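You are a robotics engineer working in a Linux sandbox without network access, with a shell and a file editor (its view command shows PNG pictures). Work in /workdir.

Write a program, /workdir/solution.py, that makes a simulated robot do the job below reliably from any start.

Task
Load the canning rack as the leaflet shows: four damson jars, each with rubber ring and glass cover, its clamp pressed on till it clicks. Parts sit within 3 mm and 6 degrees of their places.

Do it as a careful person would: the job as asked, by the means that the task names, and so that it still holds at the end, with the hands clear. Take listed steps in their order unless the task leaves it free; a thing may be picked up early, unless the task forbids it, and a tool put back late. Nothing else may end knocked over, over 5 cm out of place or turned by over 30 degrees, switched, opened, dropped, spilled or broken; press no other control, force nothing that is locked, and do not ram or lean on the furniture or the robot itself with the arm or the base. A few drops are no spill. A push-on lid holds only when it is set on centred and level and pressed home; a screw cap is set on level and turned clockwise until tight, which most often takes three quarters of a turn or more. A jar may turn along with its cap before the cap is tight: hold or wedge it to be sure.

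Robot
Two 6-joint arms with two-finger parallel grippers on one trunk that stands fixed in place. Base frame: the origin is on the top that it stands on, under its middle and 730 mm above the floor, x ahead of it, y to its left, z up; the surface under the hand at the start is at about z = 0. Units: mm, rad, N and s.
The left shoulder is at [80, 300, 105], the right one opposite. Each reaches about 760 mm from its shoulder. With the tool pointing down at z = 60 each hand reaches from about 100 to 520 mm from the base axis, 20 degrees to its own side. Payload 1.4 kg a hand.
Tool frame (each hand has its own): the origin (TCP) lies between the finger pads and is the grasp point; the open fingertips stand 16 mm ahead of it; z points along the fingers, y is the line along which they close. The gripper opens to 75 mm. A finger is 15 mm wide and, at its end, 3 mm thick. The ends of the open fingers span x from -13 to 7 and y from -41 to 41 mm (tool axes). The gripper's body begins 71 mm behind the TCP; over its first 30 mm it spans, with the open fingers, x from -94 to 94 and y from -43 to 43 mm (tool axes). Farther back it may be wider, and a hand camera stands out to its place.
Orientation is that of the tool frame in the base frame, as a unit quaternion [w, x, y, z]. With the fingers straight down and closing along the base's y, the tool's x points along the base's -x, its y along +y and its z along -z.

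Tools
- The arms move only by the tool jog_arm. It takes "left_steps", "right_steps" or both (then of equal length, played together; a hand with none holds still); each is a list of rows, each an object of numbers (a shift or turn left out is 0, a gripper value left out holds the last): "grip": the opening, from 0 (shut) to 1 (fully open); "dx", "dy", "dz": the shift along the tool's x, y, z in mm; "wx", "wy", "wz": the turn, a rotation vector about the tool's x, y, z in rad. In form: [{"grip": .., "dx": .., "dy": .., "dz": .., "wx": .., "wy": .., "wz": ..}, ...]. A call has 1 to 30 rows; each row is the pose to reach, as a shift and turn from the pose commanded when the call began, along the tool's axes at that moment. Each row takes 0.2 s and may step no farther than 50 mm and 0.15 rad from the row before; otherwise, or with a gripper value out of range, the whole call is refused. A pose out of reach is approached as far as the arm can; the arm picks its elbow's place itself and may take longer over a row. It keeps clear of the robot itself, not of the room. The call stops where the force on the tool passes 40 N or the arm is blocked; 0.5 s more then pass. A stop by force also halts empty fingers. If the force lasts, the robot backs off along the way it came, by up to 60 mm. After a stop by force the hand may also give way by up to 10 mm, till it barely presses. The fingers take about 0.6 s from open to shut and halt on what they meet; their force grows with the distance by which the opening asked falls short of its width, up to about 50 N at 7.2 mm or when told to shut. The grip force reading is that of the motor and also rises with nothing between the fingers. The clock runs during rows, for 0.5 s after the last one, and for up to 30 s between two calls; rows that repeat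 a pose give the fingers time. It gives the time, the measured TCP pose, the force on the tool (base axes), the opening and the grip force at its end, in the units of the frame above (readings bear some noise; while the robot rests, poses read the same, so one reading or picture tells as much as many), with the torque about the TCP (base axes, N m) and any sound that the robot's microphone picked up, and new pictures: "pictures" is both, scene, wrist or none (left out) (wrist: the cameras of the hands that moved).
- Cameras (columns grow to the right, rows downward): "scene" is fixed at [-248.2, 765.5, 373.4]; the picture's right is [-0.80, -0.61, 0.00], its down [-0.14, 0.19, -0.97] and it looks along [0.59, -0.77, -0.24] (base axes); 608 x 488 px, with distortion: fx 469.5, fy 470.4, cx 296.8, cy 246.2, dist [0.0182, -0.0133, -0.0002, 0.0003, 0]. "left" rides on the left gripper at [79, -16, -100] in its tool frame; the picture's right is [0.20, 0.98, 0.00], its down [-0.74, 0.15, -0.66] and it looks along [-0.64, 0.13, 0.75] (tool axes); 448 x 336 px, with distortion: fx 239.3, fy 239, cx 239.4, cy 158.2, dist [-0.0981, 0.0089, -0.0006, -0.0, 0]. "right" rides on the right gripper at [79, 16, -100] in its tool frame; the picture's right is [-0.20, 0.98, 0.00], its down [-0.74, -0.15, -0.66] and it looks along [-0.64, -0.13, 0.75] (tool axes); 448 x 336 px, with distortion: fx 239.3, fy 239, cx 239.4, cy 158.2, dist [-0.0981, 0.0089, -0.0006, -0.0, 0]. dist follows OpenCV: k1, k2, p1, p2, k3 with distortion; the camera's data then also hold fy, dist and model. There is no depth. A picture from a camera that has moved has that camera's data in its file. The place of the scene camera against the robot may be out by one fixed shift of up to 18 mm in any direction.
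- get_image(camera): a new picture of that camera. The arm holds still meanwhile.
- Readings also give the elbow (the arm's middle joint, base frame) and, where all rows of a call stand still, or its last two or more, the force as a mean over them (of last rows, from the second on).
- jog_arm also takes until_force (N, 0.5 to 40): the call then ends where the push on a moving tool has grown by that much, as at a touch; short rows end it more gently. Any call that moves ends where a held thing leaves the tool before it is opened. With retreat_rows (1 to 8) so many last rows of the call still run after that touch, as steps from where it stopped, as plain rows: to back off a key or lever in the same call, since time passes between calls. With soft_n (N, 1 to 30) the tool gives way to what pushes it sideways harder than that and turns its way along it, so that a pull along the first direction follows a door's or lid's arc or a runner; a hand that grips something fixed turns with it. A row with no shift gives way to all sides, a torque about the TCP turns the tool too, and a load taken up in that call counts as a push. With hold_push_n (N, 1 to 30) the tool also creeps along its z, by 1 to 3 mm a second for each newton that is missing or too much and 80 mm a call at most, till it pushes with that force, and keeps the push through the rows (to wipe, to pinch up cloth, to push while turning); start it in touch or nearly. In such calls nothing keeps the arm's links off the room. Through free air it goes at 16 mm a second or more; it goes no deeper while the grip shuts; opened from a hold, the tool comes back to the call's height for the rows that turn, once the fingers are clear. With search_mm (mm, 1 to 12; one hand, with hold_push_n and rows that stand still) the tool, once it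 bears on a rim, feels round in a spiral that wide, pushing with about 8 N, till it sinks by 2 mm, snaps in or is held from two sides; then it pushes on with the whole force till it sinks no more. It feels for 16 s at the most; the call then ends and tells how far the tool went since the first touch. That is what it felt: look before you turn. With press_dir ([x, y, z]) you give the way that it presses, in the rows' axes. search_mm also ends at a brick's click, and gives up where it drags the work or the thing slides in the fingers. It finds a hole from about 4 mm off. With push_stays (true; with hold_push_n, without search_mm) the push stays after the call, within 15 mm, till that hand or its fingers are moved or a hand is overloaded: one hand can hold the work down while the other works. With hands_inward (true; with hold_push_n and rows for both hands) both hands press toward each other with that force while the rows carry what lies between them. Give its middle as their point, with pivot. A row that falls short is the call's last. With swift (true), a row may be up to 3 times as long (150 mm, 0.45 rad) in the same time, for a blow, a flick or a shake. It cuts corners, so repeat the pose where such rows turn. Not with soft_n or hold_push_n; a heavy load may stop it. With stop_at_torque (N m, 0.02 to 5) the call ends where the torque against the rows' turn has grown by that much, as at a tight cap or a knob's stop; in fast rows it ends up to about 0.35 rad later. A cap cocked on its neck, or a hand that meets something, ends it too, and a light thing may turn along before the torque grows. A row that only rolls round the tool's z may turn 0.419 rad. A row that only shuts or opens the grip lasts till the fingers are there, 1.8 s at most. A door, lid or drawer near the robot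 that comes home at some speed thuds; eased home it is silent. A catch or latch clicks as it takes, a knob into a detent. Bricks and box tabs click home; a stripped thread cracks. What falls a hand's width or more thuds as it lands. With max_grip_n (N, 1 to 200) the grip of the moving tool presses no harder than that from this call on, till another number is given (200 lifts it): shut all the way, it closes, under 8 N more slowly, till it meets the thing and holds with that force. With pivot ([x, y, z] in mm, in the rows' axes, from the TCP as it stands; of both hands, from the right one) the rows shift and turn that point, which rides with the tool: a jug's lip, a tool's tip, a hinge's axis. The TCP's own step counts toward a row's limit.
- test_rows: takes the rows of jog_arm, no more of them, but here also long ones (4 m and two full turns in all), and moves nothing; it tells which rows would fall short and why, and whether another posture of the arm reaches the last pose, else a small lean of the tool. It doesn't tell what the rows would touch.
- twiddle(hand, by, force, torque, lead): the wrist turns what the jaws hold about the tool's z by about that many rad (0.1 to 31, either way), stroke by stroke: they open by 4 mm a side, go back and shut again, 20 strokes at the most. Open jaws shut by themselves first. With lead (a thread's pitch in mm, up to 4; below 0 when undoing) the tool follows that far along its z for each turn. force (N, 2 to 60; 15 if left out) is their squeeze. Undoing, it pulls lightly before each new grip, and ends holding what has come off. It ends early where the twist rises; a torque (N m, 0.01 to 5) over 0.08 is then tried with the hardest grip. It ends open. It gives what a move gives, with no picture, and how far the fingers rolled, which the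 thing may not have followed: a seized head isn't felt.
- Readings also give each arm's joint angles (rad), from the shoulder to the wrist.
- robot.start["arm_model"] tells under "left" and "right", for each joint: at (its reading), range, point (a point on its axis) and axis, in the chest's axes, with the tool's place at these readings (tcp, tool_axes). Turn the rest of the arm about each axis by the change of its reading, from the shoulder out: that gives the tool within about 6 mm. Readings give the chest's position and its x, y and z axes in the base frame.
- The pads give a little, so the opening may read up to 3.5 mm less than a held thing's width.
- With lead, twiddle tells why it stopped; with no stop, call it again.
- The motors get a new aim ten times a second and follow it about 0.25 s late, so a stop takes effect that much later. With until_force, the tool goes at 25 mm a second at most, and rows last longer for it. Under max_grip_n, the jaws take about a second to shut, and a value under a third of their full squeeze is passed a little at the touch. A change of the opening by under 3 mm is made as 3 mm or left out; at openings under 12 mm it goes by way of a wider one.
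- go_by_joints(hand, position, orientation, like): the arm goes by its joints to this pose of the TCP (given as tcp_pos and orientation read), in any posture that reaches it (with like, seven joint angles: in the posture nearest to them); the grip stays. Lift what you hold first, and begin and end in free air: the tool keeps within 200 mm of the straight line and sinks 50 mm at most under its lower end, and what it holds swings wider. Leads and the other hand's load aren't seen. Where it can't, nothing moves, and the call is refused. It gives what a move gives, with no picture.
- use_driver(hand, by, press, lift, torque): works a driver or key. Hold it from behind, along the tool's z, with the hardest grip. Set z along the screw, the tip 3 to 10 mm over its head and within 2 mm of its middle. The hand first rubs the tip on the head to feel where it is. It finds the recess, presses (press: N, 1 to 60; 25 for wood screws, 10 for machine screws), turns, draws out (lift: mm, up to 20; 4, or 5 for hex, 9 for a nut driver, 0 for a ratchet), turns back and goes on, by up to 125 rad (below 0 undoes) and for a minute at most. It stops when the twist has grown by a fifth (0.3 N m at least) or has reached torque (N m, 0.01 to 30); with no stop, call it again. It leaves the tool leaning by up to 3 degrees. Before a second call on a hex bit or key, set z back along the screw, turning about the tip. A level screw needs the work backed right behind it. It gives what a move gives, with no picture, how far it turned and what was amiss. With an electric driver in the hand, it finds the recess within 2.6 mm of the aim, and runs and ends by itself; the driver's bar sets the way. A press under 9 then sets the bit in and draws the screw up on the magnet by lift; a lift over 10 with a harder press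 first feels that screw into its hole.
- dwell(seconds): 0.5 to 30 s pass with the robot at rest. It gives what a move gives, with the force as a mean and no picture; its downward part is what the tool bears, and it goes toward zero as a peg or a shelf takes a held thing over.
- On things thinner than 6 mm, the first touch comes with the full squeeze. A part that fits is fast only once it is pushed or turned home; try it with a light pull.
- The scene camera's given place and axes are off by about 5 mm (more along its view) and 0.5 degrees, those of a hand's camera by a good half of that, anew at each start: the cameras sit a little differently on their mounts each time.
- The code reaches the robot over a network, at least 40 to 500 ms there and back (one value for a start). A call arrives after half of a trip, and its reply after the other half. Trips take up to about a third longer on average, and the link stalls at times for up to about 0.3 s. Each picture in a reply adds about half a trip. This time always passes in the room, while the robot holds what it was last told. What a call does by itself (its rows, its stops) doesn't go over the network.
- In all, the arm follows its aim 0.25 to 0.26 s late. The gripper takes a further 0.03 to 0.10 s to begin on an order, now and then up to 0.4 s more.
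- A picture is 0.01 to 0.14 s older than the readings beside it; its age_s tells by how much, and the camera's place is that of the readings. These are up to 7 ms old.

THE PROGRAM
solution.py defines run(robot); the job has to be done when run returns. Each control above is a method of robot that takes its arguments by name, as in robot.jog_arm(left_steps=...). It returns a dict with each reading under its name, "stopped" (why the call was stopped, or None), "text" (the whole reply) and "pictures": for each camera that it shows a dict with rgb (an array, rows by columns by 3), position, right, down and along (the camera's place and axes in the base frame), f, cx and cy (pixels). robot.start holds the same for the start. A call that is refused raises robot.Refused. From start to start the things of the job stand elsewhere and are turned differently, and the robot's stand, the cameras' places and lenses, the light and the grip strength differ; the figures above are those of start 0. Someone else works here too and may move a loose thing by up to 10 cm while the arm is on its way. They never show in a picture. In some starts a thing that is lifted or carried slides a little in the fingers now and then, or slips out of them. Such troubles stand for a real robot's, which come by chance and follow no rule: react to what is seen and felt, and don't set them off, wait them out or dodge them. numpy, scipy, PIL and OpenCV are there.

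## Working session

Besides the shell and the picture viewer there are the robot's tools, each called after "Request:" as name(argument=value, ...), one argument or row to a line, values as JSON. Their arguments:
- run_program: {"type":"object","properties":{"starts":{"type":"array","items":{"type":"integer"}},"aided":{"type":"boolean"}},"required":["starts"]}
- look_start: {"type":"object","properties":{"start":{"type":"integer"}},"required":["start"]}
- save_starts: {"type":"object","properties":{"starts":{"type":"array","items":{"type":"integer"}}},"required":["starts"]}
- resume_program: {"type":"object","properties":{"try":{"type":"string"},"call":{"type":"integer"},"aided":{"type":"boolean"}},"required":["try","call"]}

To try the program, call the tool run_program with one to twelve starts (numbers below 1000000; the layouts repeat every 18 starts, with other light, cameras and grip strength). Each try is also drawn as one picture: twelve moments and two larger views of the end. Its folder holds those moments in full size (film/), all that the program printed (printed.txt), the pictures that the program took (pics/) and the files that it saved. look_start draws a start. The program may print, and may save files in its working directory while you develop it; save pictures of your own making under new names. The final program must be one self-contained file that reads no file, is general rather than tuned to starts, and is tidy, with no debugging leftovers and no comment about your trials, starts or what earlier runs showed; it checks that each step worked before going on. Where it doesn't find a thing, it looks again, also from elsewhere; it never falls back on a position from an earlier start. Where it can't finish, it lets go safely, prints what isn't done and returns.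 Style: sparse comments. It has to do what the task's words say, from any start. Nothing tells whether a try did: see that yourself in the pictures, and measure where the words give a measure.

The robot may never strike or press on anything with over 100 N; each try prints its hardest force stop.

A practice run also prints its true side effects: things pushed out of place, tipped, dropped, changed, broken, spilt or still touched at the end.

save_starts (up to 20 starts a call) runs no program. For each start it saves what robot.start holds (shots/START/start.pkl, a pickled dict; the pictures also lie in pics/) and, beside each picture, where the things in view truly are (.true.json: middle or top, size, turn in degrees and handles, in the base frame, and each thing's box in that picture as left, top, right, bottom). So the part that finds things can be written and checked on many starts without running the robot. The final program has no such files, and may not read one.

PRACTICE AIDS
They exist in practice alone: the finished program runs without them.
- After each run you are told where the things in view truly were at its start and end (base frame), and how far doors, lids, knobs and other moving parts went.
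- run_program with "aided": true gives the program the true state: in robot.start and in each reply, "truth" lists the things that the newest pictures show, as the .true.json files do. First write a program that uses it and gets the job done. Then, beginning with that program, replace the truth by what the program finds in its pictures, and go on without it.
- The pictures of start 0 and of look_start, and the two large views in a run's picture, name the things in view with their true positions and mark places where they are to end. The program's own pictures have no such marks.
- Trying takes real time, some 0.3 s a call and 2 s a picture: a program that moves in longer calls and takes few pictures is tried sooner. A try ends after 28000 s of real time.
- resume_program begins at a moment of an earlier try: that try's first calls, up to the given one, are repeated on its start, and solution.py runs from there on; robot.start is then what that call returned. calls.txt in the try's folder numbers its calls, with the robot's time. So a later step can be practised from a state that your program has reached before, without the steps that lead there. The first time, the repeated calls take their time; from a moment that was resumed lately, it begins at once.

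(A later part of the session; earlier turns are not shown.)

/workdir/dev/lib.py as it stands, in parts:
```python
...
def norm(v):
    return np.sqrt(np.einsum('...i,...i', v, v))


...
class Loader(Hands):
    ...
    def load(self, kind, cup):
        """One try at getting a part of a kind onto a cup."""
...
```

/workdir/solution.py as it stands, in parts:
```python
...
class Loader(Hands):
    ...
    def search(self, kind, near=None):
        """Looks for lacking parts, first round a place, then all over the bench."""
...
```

```bash
cd /workdir && cat runs/050_start207/pics/006_left.json | head -c 700; echo; cat > dev/leaf.py <<'E'
import json,glob,numpy as np,cv2,re
RC={0:(377,-100),6:(377,-100),7:(377,-100),17:(377,-100),1:(327,-50),8:(327,-50),2:(377,0),4:(377,0),5:(377,0),15:(377,0),3:(377,100),9:(377,-200),10:(377,-200),11:(377,-200),16:(377,-200),12:(377,50),14:(377,50),13:(377,-50)}
out=[]
for d in glob.glob('runs/050_*')+glob.glob('runs/049_*')+glob.glob('runs/048_*')+glob.glob('shots/*'):
    s=int(re.findall(r'\d+$',d)[0]); c=np.array([*RC[s%18],0.])+[272,340,133]
    for f in glob.glob(d+'/pics/*.json'):
        if 'true' in f: continue
        j=json.load(open(f))
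        try: p,a,r,dn=[np.array(j[k]) for k in('position','along','right','down')]
        except Exception as e: continue
        v=c-p; z=v@a
        if z<=0: continue
        u,w=v@r/z,v@dn/z
        if abs(u)<.5 and abs(w)<.4: out.append((j['f']/np.linalg.norm(v)*abs(v[0])/np.linalg.norm(v),f,round(u,2),round(w,2)))
out.sort(reverse=True)
for o in out[:14]: print(o)
print([o for o in out if 'scene' not in o[1]][:8])
E
python3 dev/leaf.py
```

```text
{"position": [241.8, 108.1, 237.5], "right": [0.1809, 0.9135, -0.3643], "down": [0.6769, 0.153, 0.72], "along": [0.7134, -0.3768, -0.5907], "f": 239.3, "cx": 239.4, "cy": 158.2, "fy": 239.0, "dist": [-0.0981, 0.0089, -0.0006, -0.0, 0], "model": "radial", "age_s": 0.127}
(np.float64(0.9654282728380749), 'runs/049_start167/pics/750_left.json', np.float64(0.21), np.float64(0.31))
(np.float64(0.8803286439706395), 'runs/049_start171/pics/851_left.json', np.float64(0.46), np.float64(0.3))
(np.float64(0.8744632721954281), 'runs/048_start151/pics/227_left.json', np.float64(-0.3), np.float64(0.38))
(np.float64(0.8729730061992418), 'runs/048_start149/pics/750_left.json', np.float64(0.02), np.float64(0.26))
(np.float64(0.8660942685170301), 'runs/050_start205/pics/250_left.json', np.float64(-0.31), np.float64(0.36))
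(np.float64(0.8644867059501207), 'runs/049_start154/pics/856_left.json', np.float64(0.33), np.float64(0.36))
(np.float64(0.8642011137793876), 'runs/049_start157/pics/646_left.json', np.float64(0.39), np.float64(0.35))
(np.float64(0.8582863188435356), 'runs/048_start144/pics/139_left.json', np.float64(-0.32), np.float64(0.26))
(np.float64(0.8396285055852919), 'runs/048_start151/pics/640_left.json', np.float64(0.22), np.float64(0.38))
(np.float64(0.835324969199132), 'runs/049_start167/pics/752_left.json', np.float64(0.41), np.float64(0.37))
(np.float64(0.8326283473441042), 'runs/050_start205/pics/661_left.json', np.float64(0.21), np.float64(0.39))
(np.float64(0.8276738719500498), 'runs/049_start155/pics/682_left.json', np.float64(0.04), np.float64(0.4))
(np.float64(0.8265194401090423), 'runs/048_start151/pics/217_left.json', np.float64(-0.2), np.float64(0.27))
(np.float64(0.8165835693397329), 'runs/048_start150/pics/668_left.json', np.float64(0.22), np.float64(0.36))
[(np.float64(0.9654282728380749), 'runs/049_start167/pics/750_left.json', np.float64(0.21), np.float64(0.31)), (np.float64(0.8803286439706395), 'runs/049_start171/pics/851_left.json', np.float64(0.46), np.float64(0.3)), (np.float64(0.8744632721954281), 'runs/048_start151/pics/227_left.json', np.float64(-0.3), np.float64(0.38)), (np.float64(0.8729730061992418), 'runs/048_start149/pics/750_left.json', np.float64(0.02), np.float64(0.26)), (np.float64(0.8660942685170301), 'runs/050_start205/pics/250_left.json', np.float64(-0.31), np.float64(0.36)), (np.float64(0.8644867059501207), 'runs/049_start154/pics/856_left.json', np.float64(0.33), np.float64(0.36)), (np.float64(0.8642011137793876), 'runs/049_start157/pics/646_left.json', np.float64(0.39), np.float64(0.35)), (np.float64(0.8582863188435356), 'runs/048_start144/pics/139_left.json',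 np.float64(-0.32), np.float64(0.26))]
```

```bash
cd /workdir && python3 - <<'E'
import cv2,numpy as np
fs=['runs/049_start167/pics/750_left','runs/048_start149/pics/750_left','runs/050_start205/pics/250_left','runs/048_start144/pics/139_left']
im=[cv2.resize(cv2.imread(f+'.png')[::-1,::-1],None,fx=1.8,fy=1.8,interpolation=cv2.INTER_CUBIC) for f in fs]
cv2.imwrite('v/leaf.png',np.vstack([np.hstack(im[:2]),np.hstack(im[2:])]))
E
```

```text
(no output)
```

View /workdir/v/leaf.png

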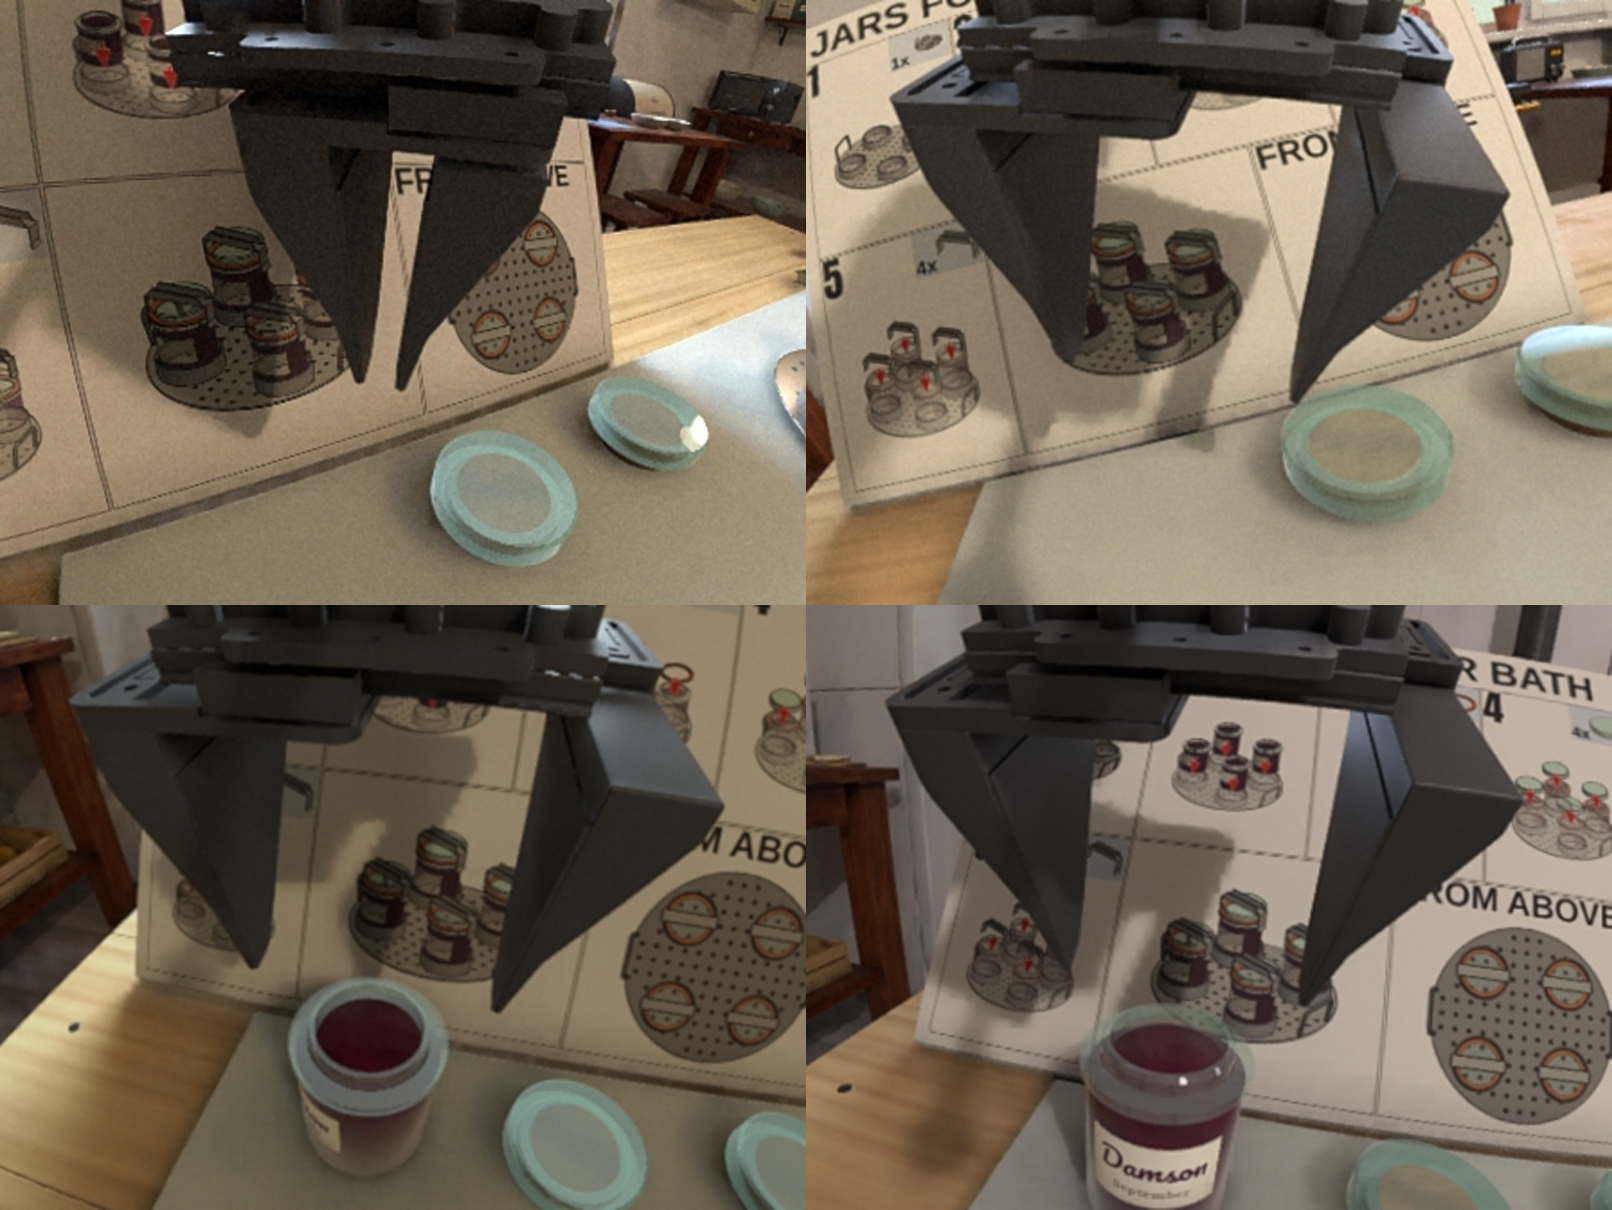

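```bash
cd /workdir && cmp solution.py runs/050_start211/solution.py && echo "identical to the file that ran" && python3 - <<'E'
import ast,re,tokenize
src=open('solution.py').read(); t=ast.parse(src)
docs=[ast.get_docstring(n) for n in ast.walk(t) if isinstance(n,(ast.Module,ast.ClassDef,ast.FunctionDef)) and ast.get_docstring(n)]
com=[k.string for k in tokenize.generate_tokens(open('solution.py').readline) if k.type==tokenize.COMMENT]
print(len(docs),len(com),[d for d in docs+com if re.search(r'\b(runs?|starts?|trials?|practice|earlier|debug|tuned)\b',d,re.I)])
print('file access:',re.findall(r'\bopen\(|np\.load|imread|imwrite|pickle|truth',src))
E
```

```text
identical to the file that ran
117 20 ['Move a frame until its outline lies on the edges in the views.\n\nspread is a 6 x k matrix whose columns are the expected ways (mm, degrees) off from start, and trust\nweighs the edges against it. Returns the frame and the share of the outline that found an edge.', 'Joint poses leading from start to goal, or None.']
file access: []
```

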